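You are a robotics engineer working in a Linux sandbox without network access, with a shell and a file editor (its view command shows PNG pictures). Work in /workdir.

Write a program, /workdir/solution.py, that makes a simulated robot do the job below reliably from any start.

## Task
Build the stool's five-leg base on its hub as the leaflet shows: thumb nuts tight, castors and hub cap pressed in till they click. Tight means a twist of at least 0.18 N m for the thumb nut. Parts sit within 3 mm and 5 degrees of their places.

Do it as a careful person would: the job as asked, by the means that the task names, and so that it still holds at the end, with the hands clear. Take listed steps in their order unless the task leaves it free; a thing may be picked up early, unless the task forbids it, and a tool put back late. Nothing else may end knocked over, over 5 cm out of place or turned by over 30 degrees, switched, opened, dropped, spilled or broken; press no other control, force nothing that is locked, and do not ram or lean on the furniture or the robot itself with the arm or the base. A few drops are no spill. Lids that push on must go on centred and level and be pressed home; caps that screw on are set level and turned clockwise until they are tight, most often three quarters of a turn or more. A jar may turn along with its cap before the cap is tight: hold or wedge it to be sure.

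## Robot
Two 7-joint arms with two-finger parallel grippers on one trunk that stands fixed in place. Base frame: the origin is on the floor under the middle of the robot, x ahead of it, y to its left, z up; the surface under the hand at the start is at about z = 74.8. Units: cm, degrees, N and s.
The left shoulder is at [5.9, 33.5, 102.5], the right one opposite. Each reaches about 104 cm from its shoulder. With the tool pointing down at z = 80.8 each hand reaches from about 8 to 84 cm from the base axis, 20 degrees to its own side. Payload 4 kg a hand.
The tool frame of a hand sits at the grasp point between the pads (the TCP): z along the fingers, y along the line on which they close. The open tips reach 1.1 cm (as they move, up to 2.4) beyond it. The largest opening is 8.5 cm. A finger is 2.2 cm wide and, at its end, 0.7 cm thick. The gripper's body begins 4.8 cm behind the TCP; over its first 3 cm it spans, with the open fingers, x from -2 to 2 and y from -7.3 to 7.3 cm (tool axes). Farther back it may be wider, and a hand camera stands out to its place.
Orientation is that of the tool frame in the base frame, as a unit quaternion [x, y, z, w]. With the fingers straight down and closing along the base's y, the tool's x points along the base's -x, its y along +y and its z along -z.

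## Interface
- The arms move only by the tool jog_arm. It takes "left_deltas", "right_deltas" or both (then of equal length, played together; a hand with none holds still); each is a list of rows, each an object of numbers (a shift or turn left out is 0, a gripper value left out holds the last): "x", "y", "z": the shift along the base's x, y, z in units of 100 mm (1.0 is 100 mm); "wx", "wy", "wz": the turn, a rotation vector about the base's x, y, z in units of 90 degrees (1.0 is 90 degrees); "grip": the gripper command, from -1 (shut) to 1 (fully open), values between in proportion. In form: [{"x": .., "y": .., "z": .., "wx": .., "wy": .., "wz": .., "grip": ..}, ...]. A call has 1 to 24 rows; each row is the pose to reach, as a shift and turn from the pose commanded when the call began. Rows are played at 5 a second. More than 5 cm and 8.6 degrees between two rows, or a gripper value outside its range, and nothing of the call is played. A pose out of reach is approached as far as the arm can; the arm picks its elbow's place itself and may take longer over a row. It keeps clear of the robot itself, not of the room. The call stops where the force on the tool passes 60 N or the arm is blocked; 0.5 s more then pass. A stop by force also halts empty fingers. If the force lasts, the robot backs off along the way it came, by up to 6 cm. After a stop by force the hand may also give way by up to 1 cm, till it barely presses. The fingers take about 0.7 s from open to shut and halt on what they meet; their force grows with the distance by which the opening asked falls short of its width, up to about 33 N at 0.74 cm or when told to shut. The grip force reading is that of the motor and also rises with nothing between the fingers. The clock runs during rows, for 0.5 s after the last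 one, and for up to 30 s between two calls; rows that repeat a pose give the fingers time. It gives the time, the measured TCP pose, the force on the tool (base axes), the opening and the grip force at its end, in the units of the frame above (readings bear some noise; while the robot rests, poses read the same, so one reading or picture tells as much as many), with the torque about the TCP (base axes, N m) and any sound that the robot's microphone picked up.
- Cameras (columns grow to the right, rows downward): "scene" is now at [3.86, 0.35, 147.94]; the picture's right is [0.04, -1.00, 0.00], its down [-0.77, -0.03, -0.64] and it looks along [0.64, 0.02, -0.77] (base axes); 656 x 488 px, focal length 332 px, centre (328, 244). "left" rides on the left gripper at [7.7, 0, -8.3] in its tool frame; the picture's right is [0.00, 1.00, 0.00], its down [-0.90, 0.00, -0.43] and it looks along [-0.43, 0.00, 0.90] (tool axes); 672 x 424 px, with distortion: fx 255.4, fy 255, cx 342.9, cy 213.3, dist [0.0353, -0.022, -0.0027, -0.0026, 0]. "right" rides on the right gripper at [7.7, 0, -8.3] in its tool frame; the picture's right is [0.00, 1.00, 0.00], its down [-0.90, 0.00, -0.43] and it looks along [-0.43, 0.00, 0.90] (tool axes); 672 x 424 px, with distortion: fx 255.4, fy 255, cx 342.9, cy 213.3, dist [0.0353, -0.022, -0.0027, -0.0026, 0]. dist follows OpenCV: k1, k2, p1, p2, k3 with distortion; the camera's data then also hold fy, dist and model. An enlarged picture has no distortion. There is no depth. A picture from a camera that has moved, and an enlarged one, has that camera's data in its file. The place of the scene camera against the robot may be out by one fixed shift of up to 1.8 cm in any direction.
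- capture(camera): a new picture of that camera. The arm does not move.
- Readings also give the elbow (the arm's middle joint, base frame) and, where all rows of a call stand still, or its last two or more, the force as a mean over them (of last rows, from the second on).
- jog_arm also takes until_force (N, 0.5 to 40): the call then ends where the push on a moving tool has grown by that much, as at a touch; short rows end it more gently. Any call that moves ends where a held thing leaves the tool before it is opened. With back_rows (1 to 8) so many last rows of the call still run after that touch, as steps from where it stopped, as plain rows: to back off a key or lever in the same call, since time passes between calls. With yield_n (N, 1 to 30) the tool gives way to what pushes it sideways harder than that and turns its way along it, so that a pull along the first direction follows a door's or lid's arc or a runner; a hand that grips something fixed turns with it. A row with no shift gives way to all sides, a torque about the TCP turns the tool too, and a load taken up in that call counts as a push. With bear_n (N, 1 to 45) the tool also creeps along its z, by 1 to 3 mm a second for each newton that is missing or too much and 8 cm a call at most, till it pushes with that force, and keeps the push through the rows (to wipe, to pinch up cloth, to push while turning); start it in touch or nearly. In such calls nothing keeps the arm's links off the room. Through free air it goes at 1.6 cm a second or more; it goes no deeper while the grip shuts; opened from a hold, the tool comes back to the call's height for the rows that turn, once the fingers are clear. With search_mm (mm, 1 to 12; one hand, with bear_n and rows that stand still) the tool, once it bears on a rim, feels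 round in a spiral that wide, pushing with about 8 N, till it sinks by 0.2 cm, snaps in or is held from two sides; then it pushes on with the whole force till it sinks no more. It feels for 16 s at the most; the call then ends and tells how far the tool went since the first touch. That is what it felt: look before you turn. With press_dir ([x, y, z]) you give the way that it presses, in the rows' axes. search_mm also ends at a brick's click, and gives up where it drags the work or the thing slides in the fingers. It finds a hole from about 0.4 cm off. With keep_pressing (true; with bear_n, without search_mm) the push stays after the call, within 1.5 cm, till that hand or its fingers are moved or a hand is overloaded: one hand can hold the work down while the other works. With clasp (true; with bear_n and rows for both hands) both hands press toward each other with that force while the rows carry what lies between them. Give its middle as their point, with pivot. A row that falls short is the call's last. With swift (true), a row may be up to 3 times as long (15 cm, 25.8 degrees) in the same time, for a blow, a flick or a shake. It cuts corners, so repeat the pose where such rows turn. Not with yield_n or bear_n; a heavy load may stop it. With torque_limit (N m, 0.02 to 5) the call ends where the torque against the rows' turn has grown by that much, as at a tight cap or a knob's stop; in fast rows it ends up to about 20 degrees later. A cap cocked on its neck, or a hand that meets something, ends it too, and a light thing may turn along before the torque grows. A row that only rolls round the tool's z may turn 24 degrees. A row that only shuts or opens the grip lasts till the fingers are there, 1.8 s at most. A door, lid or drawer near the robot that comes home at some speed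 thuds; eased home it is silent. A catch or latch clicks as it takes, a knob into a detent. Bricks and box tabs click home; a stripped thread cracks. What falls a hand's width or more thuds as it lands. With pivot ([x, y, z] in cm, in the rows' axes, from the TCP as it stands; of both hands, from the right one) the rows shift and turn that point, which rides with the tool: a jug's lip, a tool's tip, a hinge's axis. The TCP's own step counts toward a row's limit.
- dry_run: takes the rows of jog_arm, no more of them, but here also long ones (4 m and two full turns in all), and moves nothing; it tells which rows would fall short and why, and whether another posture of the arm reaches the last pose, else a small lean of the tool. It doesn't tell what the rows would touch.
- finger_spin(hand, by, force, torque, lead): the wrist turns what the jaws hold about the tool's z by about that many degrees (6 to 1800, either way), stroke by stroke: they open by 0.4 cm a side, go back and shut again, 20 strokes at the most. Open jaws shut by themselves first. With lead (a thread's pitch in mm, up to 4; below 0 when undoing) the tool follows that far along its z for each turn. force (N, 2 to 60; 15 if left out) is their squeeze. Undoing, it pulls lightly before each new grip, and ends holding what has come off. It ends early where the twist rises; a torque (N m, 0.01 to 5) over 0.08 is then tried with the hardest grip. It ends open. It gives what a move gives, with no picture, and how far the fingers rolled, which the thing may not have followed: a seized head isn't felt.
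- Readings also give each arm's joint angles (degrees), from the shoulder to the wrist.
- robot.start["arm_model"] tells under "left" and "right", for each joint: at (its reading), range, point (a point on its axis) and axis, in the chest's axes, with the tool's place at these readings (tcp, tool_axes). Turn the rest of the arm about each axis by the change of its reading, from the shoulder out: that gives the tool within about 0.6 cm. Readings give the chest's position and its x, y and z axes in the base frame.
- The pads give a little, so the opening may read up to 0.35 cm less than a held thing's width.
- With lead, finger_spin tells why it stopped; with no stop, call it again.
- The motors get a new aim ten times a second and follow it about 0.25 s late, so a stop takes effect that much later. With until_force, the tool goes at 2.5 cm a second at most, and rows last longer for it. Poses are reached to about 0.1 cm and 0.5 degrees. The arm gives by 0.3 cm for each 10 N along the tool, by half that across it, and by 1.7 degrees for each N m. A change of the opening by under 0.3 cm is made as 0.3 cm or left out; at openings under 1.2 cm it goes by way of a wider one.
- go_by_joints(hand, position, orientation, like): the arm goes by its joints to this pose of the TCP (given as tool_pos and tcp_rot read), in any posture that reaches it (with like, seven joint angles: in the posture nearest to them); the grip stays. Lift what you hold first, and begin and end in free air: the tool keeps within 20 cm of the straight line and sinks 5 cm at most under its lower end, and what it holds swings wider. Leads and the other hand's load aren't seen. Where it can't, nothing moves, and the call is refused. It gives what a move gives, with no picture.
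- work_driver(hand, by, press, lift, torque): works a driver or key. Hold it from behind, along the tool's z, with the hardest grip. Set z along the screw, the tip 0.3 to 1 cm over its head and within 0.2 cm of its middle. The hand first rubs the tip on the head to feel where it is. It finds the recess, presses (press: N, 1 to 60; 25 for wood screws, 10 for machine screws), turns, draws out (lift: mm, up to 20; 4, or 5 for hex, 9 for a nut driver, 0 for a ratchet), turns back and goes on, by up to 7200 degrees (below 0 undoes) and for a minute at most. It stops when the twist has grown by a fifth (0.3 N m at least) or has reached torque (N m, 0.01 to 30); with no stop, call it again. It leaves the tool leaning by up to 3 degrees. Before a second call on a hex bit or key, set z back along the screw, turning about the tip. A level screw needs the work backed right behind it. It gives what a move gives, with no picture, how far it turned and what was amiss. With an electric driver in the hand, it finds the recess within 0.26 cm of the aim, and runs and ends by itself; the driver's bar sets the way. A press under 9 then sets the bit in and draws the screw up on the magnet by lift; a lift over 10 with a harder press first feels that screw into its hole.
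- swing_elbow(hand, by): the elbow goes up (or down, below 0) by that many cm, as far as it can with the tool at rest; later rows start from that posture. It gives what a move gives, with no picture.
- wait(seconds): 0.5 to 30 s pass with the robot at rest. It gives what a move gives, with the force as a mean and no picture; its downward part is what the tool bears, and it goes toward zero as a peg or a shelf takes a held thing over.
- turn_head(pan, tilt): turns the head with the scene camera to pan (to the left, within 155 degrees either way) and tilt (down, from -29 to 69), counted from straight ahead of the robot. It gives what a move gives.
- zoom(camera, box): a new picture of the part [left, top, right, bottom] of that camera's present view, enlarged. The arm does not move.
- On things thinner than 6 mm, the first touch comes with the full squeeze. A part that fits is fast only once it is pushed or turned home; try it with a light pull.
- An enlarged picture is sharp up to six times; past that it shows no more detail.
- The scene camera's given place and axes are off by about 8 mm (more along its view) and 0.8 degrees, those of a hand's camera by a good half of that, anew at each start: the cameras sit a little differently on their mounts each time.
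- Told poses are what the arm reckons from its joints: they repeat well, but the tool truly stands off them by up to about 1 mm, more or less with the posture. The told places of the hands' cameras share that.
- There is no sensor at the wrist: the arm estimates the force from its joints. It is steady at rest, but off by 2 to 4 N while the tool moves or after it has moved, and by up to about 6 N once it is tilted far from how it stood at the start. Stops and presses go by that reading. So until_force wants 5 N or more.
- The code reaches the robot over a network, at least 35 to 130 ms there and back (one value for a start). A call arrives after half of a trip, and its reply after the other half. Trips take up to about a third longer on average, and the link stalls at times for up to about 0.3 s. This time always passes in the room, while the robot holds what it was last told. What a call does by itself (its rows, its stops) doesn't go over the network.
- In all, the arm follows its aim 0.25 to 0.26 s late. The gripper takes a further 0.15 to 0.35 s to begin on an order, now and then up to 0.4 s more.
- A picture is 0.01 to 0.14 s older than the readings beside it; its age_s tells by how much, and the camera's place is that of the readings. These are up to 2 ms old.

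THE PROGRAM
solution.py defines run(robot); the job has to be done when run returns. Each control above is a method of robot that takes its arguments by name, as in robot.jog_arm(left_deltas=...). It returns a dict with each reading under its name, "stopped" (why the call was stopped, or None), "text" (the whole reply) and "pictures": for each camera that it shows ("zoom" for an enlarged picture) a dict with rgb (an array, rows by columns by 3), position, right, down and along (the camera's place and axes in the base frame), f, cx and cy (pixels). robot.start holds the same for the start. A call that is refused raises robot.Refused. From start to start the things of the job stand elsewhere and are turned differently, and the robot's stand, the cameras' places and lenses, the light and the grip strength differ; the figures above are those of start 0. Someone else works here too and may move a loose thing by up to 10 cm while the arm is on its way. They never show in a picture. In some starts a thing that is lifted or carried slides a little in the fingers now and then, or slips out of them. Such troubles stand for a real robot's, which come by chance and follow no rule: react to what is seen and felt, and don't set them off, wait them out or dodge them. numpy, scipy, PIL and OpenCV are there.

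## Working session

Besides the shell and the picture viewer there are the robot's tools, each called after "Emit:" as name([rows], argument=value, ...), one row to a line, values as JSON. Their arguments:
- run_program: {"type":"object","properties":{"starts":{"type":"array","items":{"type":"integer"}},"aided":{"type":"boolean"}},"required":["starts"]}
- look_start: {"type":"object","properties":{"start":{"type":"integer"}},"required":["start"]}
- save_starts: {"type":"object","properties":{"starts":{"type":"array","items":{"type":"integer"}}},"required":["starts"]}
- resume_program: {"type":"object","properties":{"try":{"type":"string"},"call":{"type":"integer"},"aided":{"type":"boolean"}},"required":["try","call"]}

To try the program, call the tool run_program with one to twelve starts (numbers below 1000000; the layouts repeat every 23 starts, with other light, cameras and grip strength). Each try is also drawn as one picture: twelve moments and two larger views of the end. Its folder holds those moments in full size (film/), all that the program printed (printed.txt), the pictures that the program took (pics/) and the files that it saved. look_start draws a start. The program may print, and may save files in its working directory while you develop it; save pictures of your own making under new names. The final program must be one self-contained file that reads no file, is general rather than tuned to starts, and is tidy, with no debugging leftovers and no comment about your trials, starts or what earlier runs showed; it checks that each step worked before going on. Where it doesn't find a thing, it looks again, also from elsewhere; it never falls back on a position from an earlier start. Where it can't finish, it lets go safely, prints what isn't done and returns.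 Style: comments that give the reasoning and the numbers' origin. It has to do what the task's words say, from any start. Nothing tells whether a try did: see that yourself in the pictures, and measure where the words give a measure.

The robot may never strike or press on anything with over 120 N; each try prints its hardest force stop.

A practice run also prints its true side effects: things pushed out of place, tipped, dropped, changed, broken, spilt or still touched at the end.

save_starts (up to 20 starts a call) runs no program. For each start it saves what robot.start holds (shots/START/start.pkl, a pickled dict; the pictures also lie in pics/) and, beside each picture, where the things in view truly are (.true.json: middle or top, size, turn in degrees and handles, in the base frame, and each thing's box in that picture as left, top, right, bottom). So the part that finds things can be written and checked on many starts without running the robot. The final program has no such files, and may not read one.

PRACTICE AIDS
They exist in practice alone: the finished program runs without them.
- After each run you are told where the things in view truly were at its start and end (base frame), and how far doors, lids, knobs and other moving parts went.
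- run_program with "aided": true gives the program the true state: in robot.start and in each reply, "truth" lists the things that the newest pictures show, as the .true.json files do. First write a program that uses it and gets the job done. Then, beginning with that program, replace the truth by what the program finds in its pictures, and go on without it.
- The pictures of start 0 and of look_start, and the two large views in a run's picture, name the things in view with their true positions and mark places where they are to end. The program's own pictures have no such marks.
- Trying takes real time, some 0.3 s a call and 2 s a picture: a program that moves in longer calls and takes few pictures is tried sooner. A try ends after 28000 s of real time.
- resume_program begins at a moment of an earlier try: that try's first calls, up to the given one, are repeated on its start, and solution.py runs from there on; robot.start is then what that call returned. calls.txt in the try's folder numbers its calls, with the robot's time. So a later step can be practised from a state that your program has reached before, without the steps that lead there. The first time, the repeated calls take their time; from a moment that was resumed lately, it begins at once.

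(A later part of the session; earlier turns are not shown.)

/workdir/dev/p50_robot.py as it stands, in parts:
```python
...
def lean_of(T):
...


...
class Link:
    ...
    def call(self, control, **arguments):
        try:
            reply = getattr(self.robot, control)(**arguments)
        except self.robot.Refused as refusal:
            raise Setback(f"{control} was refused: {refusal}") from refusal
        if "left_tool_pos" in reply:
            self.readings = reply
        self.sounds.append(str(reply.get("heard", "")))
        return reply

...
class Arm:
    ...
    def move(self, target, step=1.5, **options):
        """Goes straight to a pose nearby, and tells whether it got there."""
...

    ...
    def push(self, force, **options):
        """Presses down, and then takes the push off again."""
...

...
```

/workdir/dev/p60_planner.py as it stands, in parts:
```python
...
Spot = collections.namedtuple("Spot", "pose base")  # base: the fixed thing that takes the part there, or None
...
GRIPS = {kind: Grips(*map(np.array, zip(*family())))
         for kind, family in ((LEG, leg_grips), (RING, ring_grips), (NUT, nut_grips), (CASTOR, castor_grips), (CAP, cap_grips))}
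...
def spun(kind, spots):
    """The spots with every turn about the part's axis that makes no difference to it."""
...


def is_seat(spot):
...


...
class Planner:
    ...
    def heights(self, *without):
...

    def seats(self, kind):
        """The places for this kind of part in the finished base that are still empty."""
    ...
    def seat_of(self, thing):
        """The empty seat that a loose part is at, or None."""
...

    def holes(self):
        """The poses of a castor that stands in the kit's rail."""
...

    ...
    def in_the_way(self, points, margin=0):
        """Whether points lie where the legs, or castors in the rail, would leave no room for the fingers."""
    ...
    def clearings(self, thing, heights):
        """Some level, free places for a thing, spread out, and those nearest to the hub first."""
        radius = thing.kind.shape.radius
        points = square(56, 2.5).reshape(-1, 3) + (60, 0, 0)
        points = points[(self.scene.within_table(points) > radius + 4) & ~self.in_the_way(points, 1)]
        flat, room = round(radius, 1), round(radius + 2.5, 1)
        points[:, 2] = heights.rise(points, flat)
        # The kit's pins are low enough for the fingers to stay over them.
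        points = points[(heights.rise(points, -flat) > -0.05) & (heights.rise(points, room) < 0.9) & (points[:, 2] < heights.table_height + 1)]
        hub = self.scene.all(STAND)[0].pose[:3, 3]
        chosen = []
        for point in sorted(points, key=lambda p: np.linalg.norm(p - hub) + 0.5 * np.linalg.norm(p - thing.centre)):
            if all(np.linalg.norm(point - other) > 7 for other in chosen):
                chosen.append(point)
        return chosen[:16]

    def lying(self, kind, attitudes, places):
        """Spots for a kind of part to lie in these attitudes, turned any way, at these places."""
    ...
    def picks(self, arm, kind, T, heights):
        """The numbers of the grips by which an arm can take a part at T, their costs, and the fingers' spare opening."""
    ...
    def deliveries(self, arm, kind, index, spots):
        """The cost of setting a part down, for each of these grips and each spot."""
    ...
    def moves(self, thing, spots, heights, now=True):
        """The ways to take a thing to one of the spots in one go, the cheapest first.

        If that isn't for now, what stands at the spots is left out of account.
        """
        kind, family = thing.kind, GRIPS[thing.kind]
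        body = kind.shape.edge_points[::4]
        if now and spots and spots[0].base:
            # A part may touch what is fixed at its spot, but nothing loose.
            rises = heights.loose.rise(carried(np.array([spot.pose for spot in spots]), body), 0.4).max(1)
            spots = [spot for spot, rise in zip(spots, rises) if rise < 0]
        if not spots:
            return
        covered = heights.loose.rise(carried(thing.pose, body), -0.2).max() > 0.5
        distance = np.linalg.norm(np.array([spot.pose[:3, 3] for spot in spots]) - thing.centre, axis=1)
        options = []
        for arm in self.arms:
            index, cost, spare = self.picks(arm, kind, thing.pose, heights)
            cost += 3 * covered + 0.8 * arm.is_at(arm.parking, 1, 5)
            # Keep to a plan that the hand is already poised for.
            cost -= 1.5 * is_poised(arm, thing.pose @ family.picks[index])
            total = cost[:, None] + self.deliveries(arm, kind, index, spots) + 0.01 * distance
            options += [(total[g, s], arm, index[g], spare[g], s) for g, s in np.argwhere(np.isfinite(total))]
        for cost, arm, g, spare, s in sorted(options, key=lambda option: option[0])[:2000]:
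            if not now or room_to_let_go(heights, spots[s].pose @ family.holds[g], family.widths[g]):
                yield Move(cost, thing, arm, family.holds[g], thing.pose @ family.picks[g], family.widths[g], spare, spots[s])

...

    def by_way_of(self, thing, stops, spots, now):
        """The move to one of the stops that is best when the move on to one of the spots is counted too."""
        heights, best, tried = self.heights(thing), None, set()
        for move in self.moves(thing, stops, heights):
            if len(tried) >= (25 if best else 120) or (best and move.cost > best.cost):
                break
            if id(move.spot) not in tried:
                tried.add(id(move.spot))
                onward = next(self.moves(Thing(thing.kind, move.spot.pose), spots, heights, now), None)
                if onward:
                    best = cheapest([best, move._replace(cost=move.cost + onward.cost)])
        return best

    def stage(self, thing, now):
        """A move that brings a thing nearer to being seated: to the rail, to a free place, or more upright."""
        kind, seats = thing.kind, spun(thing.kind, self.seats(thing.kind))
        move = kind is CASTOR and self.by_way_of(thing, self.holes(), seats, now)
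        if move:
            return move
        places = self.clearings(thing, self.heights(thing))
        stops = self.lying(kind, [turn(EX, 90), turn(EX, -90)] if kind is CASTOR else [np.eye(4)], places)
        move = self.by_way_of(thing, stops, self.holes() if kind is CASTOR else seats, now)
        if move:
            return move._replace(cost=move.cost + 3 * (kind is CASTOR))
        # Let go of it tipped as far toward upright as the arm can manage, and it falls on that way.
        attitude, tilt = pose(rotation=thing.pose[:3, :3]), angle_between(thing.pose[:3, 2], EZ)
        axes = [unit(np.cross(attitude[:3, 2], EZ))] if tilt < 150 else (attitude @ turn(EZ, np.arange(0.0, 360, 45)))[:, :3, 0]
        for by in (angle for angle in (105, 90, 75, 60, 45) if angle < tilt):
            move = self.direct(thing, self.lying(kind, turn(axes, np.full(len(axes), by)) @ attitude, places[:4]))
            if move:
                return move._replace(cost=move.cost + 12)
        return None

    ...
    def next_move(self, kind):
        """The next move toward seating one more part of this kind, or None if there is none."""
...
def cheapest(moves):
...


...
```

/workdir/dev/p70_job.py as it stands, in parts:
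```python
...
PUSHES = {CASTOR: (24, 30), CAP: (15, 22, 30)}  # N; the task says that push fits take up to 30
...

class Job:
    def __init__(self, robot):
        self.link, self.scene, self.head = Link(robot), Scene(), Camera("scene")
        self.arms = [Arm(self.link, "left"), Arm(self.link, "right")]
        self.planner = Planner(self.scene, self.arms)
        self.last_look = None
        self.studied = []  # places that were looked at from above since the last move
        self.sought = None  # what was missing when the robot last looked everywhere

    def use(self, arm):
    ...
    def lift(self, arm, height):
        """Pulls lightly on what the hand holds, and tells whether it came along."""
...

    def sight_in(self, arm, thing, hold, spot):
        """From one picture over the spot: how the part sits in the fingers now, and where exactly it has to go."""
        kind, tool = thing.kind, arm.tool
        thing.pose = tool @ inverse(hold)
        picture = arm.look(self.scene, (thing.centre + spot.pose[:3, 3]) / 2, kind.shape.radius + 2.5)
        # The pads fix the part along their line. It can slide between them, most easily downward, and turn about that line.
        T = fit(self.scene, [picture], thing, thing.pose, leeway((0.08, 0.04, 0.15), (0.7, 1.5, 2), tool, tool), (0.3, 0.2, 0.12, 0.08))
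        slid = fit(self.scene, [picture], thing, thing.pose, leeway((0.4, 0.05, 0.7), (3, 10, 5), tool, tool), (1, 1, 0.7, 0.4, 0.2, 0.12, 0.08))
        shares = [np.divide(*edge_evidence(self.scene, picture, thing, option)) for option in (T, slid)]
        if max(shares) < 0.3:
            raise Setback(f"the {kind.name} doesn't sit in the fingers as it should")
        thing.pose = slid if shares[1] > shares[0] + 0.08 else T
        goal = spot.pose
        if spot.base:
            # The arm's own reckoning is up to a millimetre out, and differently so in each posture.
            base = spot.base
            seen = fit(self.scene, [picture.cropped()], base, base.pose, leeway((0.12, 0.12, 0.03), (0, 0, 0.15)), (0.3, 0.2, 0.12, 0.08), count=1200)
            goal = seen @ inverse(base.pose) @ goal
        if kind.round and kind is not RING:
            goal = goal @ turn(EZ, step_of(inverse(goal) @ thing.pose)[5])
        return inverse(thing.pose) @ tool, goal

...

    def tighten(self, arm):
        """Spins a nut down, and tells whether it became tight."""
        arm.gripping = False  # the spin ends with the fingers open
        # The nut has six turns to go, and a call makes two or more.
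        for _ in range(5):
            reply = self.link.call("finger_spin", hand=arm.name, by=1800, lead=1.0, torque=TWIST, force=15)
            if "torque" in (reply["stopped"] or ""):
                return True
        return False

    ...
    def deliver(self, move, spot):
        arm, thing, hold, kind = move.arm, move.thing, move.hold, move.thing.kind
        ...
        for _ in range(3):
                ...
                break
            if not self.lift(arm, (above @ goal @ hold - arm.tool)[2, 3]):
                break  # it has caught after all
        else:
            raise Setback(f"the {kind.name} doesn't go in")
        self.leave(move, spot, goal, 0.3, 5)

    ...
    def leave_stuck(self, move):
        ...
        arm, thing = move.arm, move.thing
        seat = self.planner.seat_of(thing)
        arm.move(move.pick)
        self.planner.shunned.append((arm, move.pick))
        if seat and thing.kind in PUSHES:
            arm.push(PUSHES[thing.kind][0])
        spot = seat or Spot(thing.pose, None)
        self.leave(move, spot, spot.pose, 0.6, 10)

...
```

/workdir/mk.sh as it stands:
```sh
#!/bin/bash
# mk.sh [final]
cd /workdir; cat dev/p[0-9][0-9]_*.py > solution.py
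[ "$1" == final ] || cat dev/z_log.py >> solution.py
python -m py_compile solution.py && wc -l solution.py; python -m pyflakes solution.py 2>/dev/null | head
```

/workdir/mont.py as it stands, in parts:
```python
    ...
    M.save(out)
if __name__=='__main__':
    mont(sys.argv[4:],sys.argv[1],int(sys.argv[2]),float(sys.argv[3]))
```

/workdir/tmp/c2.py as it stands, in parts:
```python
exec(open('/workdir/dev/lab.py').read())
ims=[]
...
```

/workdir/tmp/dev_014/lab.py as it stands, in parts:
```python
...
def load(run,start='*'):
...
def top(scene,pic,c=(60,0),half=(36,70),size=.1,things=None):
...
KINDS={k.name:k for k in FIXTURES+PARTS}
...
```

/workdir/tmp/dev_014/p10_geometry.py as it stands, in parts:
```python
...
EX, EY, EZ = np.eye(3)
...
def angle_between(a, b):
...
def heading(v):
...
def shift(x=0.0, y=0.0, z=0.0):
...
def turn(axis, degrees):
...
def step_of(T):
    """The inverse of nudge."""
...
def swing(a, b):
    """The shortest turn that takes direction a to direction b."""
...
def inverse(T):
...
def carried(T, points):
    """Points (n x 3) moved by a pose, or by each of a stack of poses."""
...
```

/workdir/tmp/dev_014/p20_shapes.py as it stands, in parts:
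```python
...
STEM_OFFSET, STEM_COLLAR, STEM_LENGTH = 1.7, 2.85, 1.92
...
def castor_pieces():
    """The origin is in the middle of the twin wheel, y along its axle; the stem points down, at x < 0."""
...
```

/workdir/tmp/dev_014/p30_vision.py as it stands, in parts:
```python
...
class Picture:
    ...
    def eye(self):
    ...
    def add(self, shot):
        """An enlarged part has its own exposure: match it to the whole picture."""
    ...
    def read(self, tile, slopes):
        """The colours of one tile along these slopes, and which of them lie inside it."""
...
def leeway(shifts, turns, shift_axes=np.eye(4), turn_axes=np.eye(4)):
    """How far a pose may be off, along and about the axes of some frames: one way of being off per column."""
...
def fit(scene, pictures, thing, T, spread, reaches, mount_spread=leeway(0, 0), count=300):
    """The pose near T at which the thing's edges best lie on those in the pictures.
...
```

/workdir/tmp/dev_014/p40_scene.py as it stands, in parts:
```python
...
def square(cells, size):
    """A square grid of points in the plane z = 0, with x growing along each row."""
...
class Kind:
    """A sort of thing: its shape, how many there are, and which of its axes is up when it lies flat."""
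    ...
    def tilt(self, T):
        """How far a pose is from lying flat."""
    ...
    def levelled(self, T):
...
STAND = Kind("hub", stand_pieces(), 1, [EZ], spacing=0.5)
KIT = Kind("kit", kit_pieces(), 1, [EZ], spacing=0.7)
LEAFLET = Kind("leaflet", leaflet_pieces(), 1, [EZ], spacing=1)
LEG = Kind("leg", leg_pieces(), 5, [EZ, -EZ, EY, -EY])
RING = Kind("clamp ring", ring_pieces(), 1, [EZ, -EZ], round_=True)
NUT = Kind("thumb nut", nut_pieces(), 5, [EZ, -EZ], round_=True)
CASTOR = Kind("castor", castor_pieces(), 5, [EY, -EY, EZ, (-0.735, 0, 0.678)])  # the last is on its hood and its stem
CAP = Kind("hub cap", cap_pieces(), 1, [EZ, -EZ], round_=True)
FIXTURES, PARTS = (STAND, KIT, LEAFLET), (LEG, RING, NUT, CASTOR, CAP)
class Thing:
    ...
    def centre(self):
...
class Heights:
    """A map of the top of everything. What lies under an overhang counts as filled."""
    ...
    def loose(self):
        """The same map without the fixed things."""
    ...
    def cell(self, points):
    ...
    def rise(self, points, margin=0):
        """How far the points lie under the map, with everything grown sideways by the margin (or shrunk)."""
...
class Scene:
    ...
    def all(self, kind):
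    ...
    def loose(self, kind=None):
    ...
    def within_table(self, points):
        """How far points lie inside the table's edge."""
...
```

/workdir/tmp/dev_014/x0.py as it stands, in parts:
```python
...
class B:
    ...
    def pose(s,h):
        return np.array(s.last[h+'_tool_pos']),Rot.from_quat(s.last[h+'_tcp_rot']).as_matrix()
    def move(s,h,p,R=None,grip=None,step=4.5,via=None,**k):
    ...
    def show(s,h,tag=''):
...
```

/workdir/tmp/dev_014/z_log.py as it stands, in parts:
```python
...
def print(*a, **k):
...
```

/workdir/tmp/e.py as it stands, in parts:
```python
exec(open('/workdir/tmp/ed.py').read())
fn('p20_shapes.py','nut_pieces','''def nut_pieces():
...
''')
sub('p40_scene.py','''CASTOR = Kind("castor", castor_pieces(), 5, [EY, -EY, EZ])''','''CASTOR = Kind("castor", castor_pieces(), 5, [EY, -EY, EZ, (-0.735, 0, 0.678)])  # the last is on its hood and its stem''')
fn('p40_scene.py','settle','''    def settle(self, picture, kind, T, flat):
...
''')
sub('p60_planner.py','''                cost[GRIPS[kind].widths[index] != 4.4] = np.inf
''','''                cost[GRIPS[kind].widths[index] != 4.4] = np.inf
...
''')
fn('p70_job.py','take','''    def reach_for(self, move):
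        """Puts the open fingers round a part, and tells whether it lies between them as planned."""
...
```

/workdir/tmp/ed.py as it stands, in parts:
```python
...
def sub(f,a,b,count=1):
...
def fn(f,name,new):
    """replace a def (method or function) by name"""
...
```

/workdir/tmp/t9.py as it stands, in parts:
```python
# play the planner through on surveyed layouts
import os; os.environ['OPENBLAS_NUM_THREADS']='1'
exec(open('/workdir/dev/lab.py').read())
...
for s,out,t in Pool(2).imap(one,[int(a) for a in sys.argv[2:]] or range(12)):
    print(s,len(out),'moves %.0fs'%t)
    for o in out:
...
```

```bash
cd /workdir && python - <<'E'
exec(open('tmp/ed.py').read())
sub('p40_scene.py','''CASTOR = Kind("castor", castor_pieces(), 5, [EY, -EY, EZ, (-0.735, 0, 0.678)])  # the last is on its hood and its stem
''','''# A castor lies on a wheel, leans by its weight in a hole (2.5 degrees), or rests on its hood and its stem.
CASTOR = Kind("castor", castor_pieces(), 5, [EY, -EY, (-0.044, 0, 0.999), (-0.735, 0, 0.678)])
''')
sub('p70_job.py','''        T = fit(self.scene, [picture], thing, thing.pose, leeway((0.08, 0.04, 0.15), (0.7, 1.5, 2), tool, tool), (0.3, 0.2, 0.12, 0.08))
        slid = fit(self.scene, [picture], thing, thing.pose, leeway((0.4, 0.05, 0.7), (3, 10, 5), tool, tool), (1, 1, 0.7, 0.4, 0.2, 0.12, 0.08))
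''','''        # A castor's turn can't be told from the wheels' side, where its stem is hidden.
        told = not (kind is CASTOR and hold[0, 0] > 0.7)
        T = fit(self.scene, [picture], thing, thing.pose, leeway((0.08, 0.04, 0.15), (0.7, 1.5 * told, 2), tool, tool),
                (0.3, 0.2, 0.12, 0.08))
        slid = fit(self.scene, [picture], thing, thing.pose, leeway((0.4, 0.05, 0.7), (3, 10 * told, 5), tool, tool),
                   (1, 1, 0.7, 0.4, 0.2, 0.12, 0.08))
''')
sub('p70_job.py','''                break
            if not self.lift(arm, (above @ goal @ hold - arm.tool)[2, 3]):
                break  # it has caught after all
''','''                break
            height = (above @ goal @ hold - arm.tool)[2, 3]
            if kind is CASTOR:
                hold = felt_hold(arm.tool, hold, goal)
            if not self.lift(arm, height):
                self.drive_home(arm, kind, spot)  # it has caught after all
                break
''')
sub('p70_job.py','''    def tighten(self, arm):''','''    def drive_home(self, arm, kind, spot):
        if is_seat(spot) and kind in PUSHES:
            arm.push(PUSHES[kind][-1])

    def tighten(self, arm):''')
sub('p70_job.py','''        seat = self.planner.seat_of(thing)
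        arm.move(move.pick)
        self.planner.shunned.append((arm, move.pick))
        if seat and thing.kind in PUSHES:
            arm.push(PUSHES[thing.kind][0])
        spot = seat or Spot(thing.pose, None)
''','''        spot = self.planner.seat_of(thing) or Spot(thing.pose, None)
        arm.move(move.pick)
        self.planner.shunned.append((arm, move.pick))
        self.drive_home(arm, thing.kind, spot)
''')
sub('p70_job.py','''class Job:
''','''def felt_hold(tool, hold, goal):
    """How a castor sits in the fingers, if its stem has gone part way into its hole and jammed there.

    Whatever the hand had to go aside for that is put down to a turn about the line between the pads.
    """
    stem = (-STEM_OFFSET, 0, -STEM_COLLAR - STEM_LENGTH / 2)
    believed = carried(tool @ inverse(hold), stem)
    miss = carried(goal, stem) - believed
    if not 0 < -miss[2] < STEM_LENGTH - 0.5:
        return hold
    way = np.cross(tool[:3, 1], believed - tool[:3, 3])[:2]
    return hold @ turn(EY, -np.degrees(miss[:2] @ way / (way @ way)))


class Job:
''')
E
cat > tmp/t10.py <<'E'
# play the planner through on random layouts:  t10.py first last [drops]
import os; os.environ['OPENBLAS_NUM_THREADS']='1'
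exec(open('/workdir/dev/lab.py').read())
cv2.setNumThreads(1)
KN=KINDS
class L: readings={}
def put(arm,T):
    L.readings[arm.name+'_tool_pos']=T[:3,3].tolist(); L.readings[arm.name+'_tcp_rot']=Rotation.from_matrix(T[:3,:3]).as_quat()
SV=[pickle.load(open(f'/workdir/tmp/sv{s}.pkl','rb')) for s in range(12)]
POOL=collections.defaultdict(list)
for things,table,bal in SV:
    H=[T for n,T,e in things if n=='hub'][0]
    for n,T,e in things: POOL[n].append((carried(T,KN[n].shape.middle)[:2]-H[:2,3],heading(T[:3,0])))
def place(sc,kind,xy,att,H):
    """rest the part level there, or None"""
    T=pose((*xy,0))@pose(-carried(att,kind.shape.middle)*(1,1,0))@att
    P=carried(T,kind.shape.edge_points); r=H.rise(P,0); up=r.max()
    low=P[:,2]<P[:,2].min()+.12
    if up+P[:,2].min()>sc.table_height+1.7 or (r[low]>up-.15).mean()<(.15 if kind is RING else .8) or H.rise(P,.2).max()>up+.05 or H.loose.rise(P+(0,0,up),.6).max()>0.2: return None
    return shift(z=up)@T
def layout(seed):
    rng=np.random.default_rng(seed); sc=Scene(); sc.table_height=74.
    hub=np.array([rng.uniform(45,63),rng.uniform(-8,15)])
    sc.table=np.array([(-22,-60),(50,-60),(50,60),(-22,60.)])+hub
    sc.things=[Thing(STAND,pose((*hub,77.6))),Thing(KIT,pose((*(hub+(.2,-24.5)),74))),Thing(LEAFLET,pose((*(hub+(rng.uniform(24,26),rng.uniform(-5,3))),74)))]
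    for kind in (RING,LEG,CASTOR,CAP,NUT):
        for i in range(kind.count):
            H=Heights(sc,sc.things)
            for k in range(999):
                xy,yaw=POOL[kind.name][rng.integers(len(POOL[kind.name]))]
                xy=hub+xy+rng.normal(0,1 if kind is RING else 2,2)
                att=turn(EZ,yaw+rng.normal(0,8) if kind is LEG else rng.uniform(0,360))@(turn(EX,rng.choice([90,-90])) if kind is CASTOR else np.eye(4))
                T=place(sc,kind,xy,att,H)
                if T is not None and sc.within_table(xy)>4 and min(np.hypot(xy[0]-5.9,abs(xy[1])-33.5),np.hypot(*xy))<80: break
            else: raise Exception(kind.name)
            sc.things.append(Thing(kind,T))
    return sc,rng
def drop(sc,t,rng,at):
    H=Heights(sc,[x for x in sc.things if x is not t]); kind=t.kind
    for k in range(300):
        rest={LEG:[EZ,-EZ,EY,-EY],RING:[EZ],NUT:[EZ,-EZ,(.88,0,.47)],CASTOR:[EY,-EY,(-0.735,0,0.678)],CAP:[EZ,-EZ]}[kind]
        att=turn(EZ,rng.uniform(0,360))@swing(np.array(rest[rng.integers(len(rest))],float),EZ)
        T=place(sc,kind,at[:2]+rng.normal(0,3+k/50,2),att,H)
        if T is not None: t.pose=T; return
def one(s):
    sc,rng=layout(s)
    arms=[Arm(L,'left'),Arm(L,'right')]
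    for a in arms: put(a,a.parking)
    P=Planner(sc,arms); out=[]; T0=time.time()
    for i in range(70):
        kind=next((k for k in PARTS if P.seats(k)),None)
        if kind is None: break
        t0=time.time(); m=P.next_move(kind)
        if m is None or i==69:
            out.append('STUCK '+kind.name+' hub %s'%sc.all(STAND)[0].centre.round()); pickle.dump(([(t.kind.name,t.pose,t.fixed) for t in sc.things],sc.table),open(f'/workdir/tmp/stuck{s}.pkl','wb')); break
        G=m.spot.pose@m.hold
        out.append('%-9s %s %s/%.0f->%s %s c%.1f sp%.1f w%.1f lean %.0f/%.0f t%.1f'%(m.thing.kind.name,m.arm.name[0],m.thing.centre[:2].round(),angle_between(m.thing.pose[:3,2],EZ),m.spot.pose[:2,3].round(),m.spot.base.kind.name if m.spot.base else '-',m.cost,m.spare,m.width,lean_of(m.pick),lean_of(G),time.time()-t0))
        if rng.random()<DROP:
            drop(sc,m.thing,rng,m.thing.centre if rng.random()<.7 else m.spot.pose[:3,3]); out[-1]+=' DROP'
        else:
            m.thing.pose=m.spot.pose; m.thing.fixed=is_seat(m.spot)
            if not m.spot.base and m.thing.kind.tilt(m.thing.pose)>3:
                k=m.thing.kind; T=k.levelled(m.thing.pose); m.thing.pose=shift(z=carried(m.thing.pose,k.shape.corners)[:,2].min()-carried(T,k.shape.corners)[:,2].min())@T
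        for a in arms: put(a,a.parking)
        put(m.arm,G@shift(z=-8))
    return s,out,time.time()-T0
def stuck(s):
    things,table=pickle.load(open(f'/workdir/tmp/stuck{s}.pkl','rb')); sc=Scene(); sc.table_height=74.; sc.table=table
    for n,T,f in things: sc.things.append(Thing(KN[n],T)); sc.things[-1].fixed=f
    arms=[Arm(L,'left'),Arm(L,'right')]
    for a in arms: put(a,a.parking)
    return sc,Planner(sc,arms)
def hmap(sc):
    H=Heights(sc,sc.things); c=H.cell(sc.all(STAND)[0].centre).astype(int)
    im=H.top[c[1]-290:c[1]+240,c[0]-120:c[0]+180].T[::-1,::-1]
    return cv2.applyColorMap(np.clip((im-73)*22,0,255).astype(np.uint8),cv2.COLORMAP_TURBO)[...,::-1]
DROP=float(os.environ.get('DROP',0))
if __name__=='__main__' and len(sys.argv)>2:
    from multiprocessing import Pool
    seeds=range(int(sys.argv[2]),int(sys.argv[3])) if len(sys.argv)==4 and int(sys.argv[3])>int(sys.argv[2]) else [int(a) for a in sys.argv[2:]]
    for s,out,t in Pool(2).imap(one,seeds):
        print(s,len(out),'moves %.0fs'%t,flush=True)
        for o in out:
            if sys.argv[1]=='v' or 'STUCK' in o or float(o.split(' c')[-1].split()[0])>float(sys.argv[1]): print('   ',o)
E
python - <<'E'
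exec(open('/workdir/dev/lab.py').read())
things,table,bal=pickle.load(open('tmp/sv0.pkl','rb'))
H=[T for n,T,e in things if n=='hub'][0]
for n,T,e in things[:3]: print(n,(T-H)[:3,3])
# felt_hold check
hold=GRIPS[CASTOR].holds[0]; goal=pose((50,0,82))@turn(EZ,40)
true_hold=hold@turn(EY,5); stem=np.array((-1.7,0,-3.8))
tool=shift(z=.7)@goal@hold; tool=pose((carried(goal,stem)-carried(tool@inverse(true_hold),stem))*(1,1,0))@tool
print(step_of(inverse(hold)@felt_hold(tool,hold,goal)))
E
timeout 560 python tmp/t10.py 13 0 16
```

```text
hub [0. 0. 0.]
kit [  1.35 -24.49  -3.6 ]
leaflet [27.34  0.14 -3.6 ]
[0.   0.   0.   0.   5.05 0.  ]
0 28 moves 31s
1 30 moves 42s
2 28 moves 48s
3 30 moves 56s
4 16 moves 38s
    STUCK thumb nut hub [63.  4. 78.]
5 32 moves 52s
6 29 moves 47s
7 29 moves 41s
8 30 moves 50s
9 28 moves 25s
10 29 moves 33s
11 26 moves 26s
12 28 moves 32s
13 15 moves 48s
    STUCK thumb nut hub [62. 12. 78.]
14 28 moves 26s
    castor    r [ 85. -46.]/90->[53. 22.] - c14.1 sp2.0 w4.8 lean 30/30 t0.8
15 28 moves 26s
```

```bash
cd /workdir && cat > tmp/c4.py <<'E'
import sys; A=sys.argv[1:]; sys.argv=sys.argv[:1]
exec(open('/workdir/tmp/t10.py').read())
ims=[]
for s in map(int,A):
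    sc,P=stuck(s); kind=next(k for k in PARTS if P.seats(k)); ims.append(hmap(sc))
    print(s,kind.name,'hub',sc.all(STAND)[0].centre.round(),'seats',[x.pose[:2,3].round() for x in P.seats(kind)])
    spots=spun(kind,P.seats(kind))
    for t in sc.loose():
        if t.kind is kind or P.in_the_way(t.centre):
            H=P.heights(t); E=Heights(sc,[])
            print('   ',t.kind.name,t.centre.round(1),'tilt %.0f'%angle_between(t.pose[:3,2],EZ),'picks',[len(P.picks(a,t.kind,t.pose,H)[0]) for a in P.arms],'free',[len(P.picks(a,t.kind,t.pose,E)[0]) for a in P.arms])
    print('    deliverable',[np.isfinite(P.deliveries(a,kind,np.arange(len(GRIPS[kind].costs)),spots)).sum() for a in P.arms])
show(ims,2,width=530)
E
python tmp/c4.py 4 13
```

```text
4 thumb nut hub [63.  4. 78.] seats [array([67.,  4.])]
    castor [ 68.3 -21.5  78.7] tilt 0 picks [4, 28] free [6, 30]
    thumb nut [ 72.3 -36.5  76. ] tilt 0 picks [0, 169] free [0, 182]
    deliverable [np.int64(480), np.int64(0)]
13 thumb nut hub [62. 12. 78.] seats [array([62., 17.])]
    thumb nut [ 54.7 -42.2  75.2] tilt 0 picks [18, 229] free [18, 229]
    deliverable [np.int64(480), np.int64(0)]
```

```bash
cd /workdir && python - <<'E'
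exec(open('tmp/ed.py').read())
sub('p60_planner.py','''            options += [(total[g, s], arm, index[g], spare[g], s) for g, s in np.argwhere(np.isfinite(total))]
        for cost, arm, g, spare, s in sorted(options, key=lambda option: option[0])[:2000]:
''','''            # Where there are many spots, the few best grips for each will do.
            best = np.argsort(total, 0)[:3 + 1000 // len(spots)]
            options += [(total[g, s], arm, index[g], spare[g], s) for (_, s), g in np.ndenumerate(best) if np.isfinite(total[g, s])]
        for cost, arm, g, spare, s in sorted(options, key=lambda option: option[0]):
''')
fn('p60_planner.py','by_way_of','''    def by_way_of(self, thing, stops, spots, now):
        """The move to one of the stops that is best when the move on to one of the spots is counted too."""
        heights, best, tried = self.heights(thing), None, set()
        for move in self.moves(thing, stops, heights):
            if best and (len(tried) >= 25 or move.cost > best.cost):
                break
            # However a round thing is turned at a stop, it goes on from there in the same way.
            stop = move.spot.pose[:3, 3 if thing.kind.round else slice(4)].round(2).tobytes()
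            if stop not in tried:
                tried.add(stop)
                onward = next(self.moves(Thing(thing.kind, move.spot.pose), spots, heights, now), None)
                if onward:
                    best = cheapest([best, move._replace(cost=move.cost + onward.cost)])
        return best
''')
sub('p60_planner.py','''        stops = self.lying(kind, [turn(EX, 90), turn(EX, -90)] if kind is CASTOR else [np.eye(4)], places)
        move = self.by_way_of(thing, stops, self.holes() if kind is CASTOR else seats, now)
        if move:
            return move._replace(cost=move.cost + 3 * (kind is CASTOR))
''','''        attitudes, spots = ([turn(EX, 90), turn(EX, -90)], self.holes()) if kind is CASTOR else ([np.eye(4)], seats)
        for some in (places[:14], places[14:]):
            move = self.by_way_of(thing, self.lying(kind, attitudes, some), spots, now)
            if move:
                return move._replace(cost=move.cost + 3 * (kind is CASTOR))
''')
sub('p60_planner.py','''        return chosen[:16]''','''        return chosen''')
sub('p60_planner.py','''"""Some level, free places''','''"""Level, free places''')
sub('p60_planner.py','''points = square(56, 2.5).reshape(-1, 3) + (60, 0, 0)
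        points = points[(self.scene.within_table(points) > radius + 4) & ~self.in_the_way(points, 1)]
''','''points = square(56, 2.5).reshape(-1, 3) + (60, 0, 0)
        # An upright hand reaches 72 cm from its shoulder; what lies farther out is hard to take again.
        near = np.min([np.linalg.norm((points - arm.shoulder)[:, :2], axis=1) for arm in self.arms], 0) < 74
        points = points[near & (self.scene.within_table(points) > radius + 3) & ~self.in_the_way(points, 1)]
''')
E
./mk.sh; (timeout 2400 python tmp/t10.py 13 4 13 4 > tmp/o1.txt; DROP=0.15 timeout 2400 python tmp/t10.py 15 100 130 > tmp/o2.txt) > /dev/null 2>&1 &
sleep 100; cat tmp/o1.txt
```

```text
2031 solution.py
4 29 moves 33s
13 29 moves 30s
4 29 moves 31s
```

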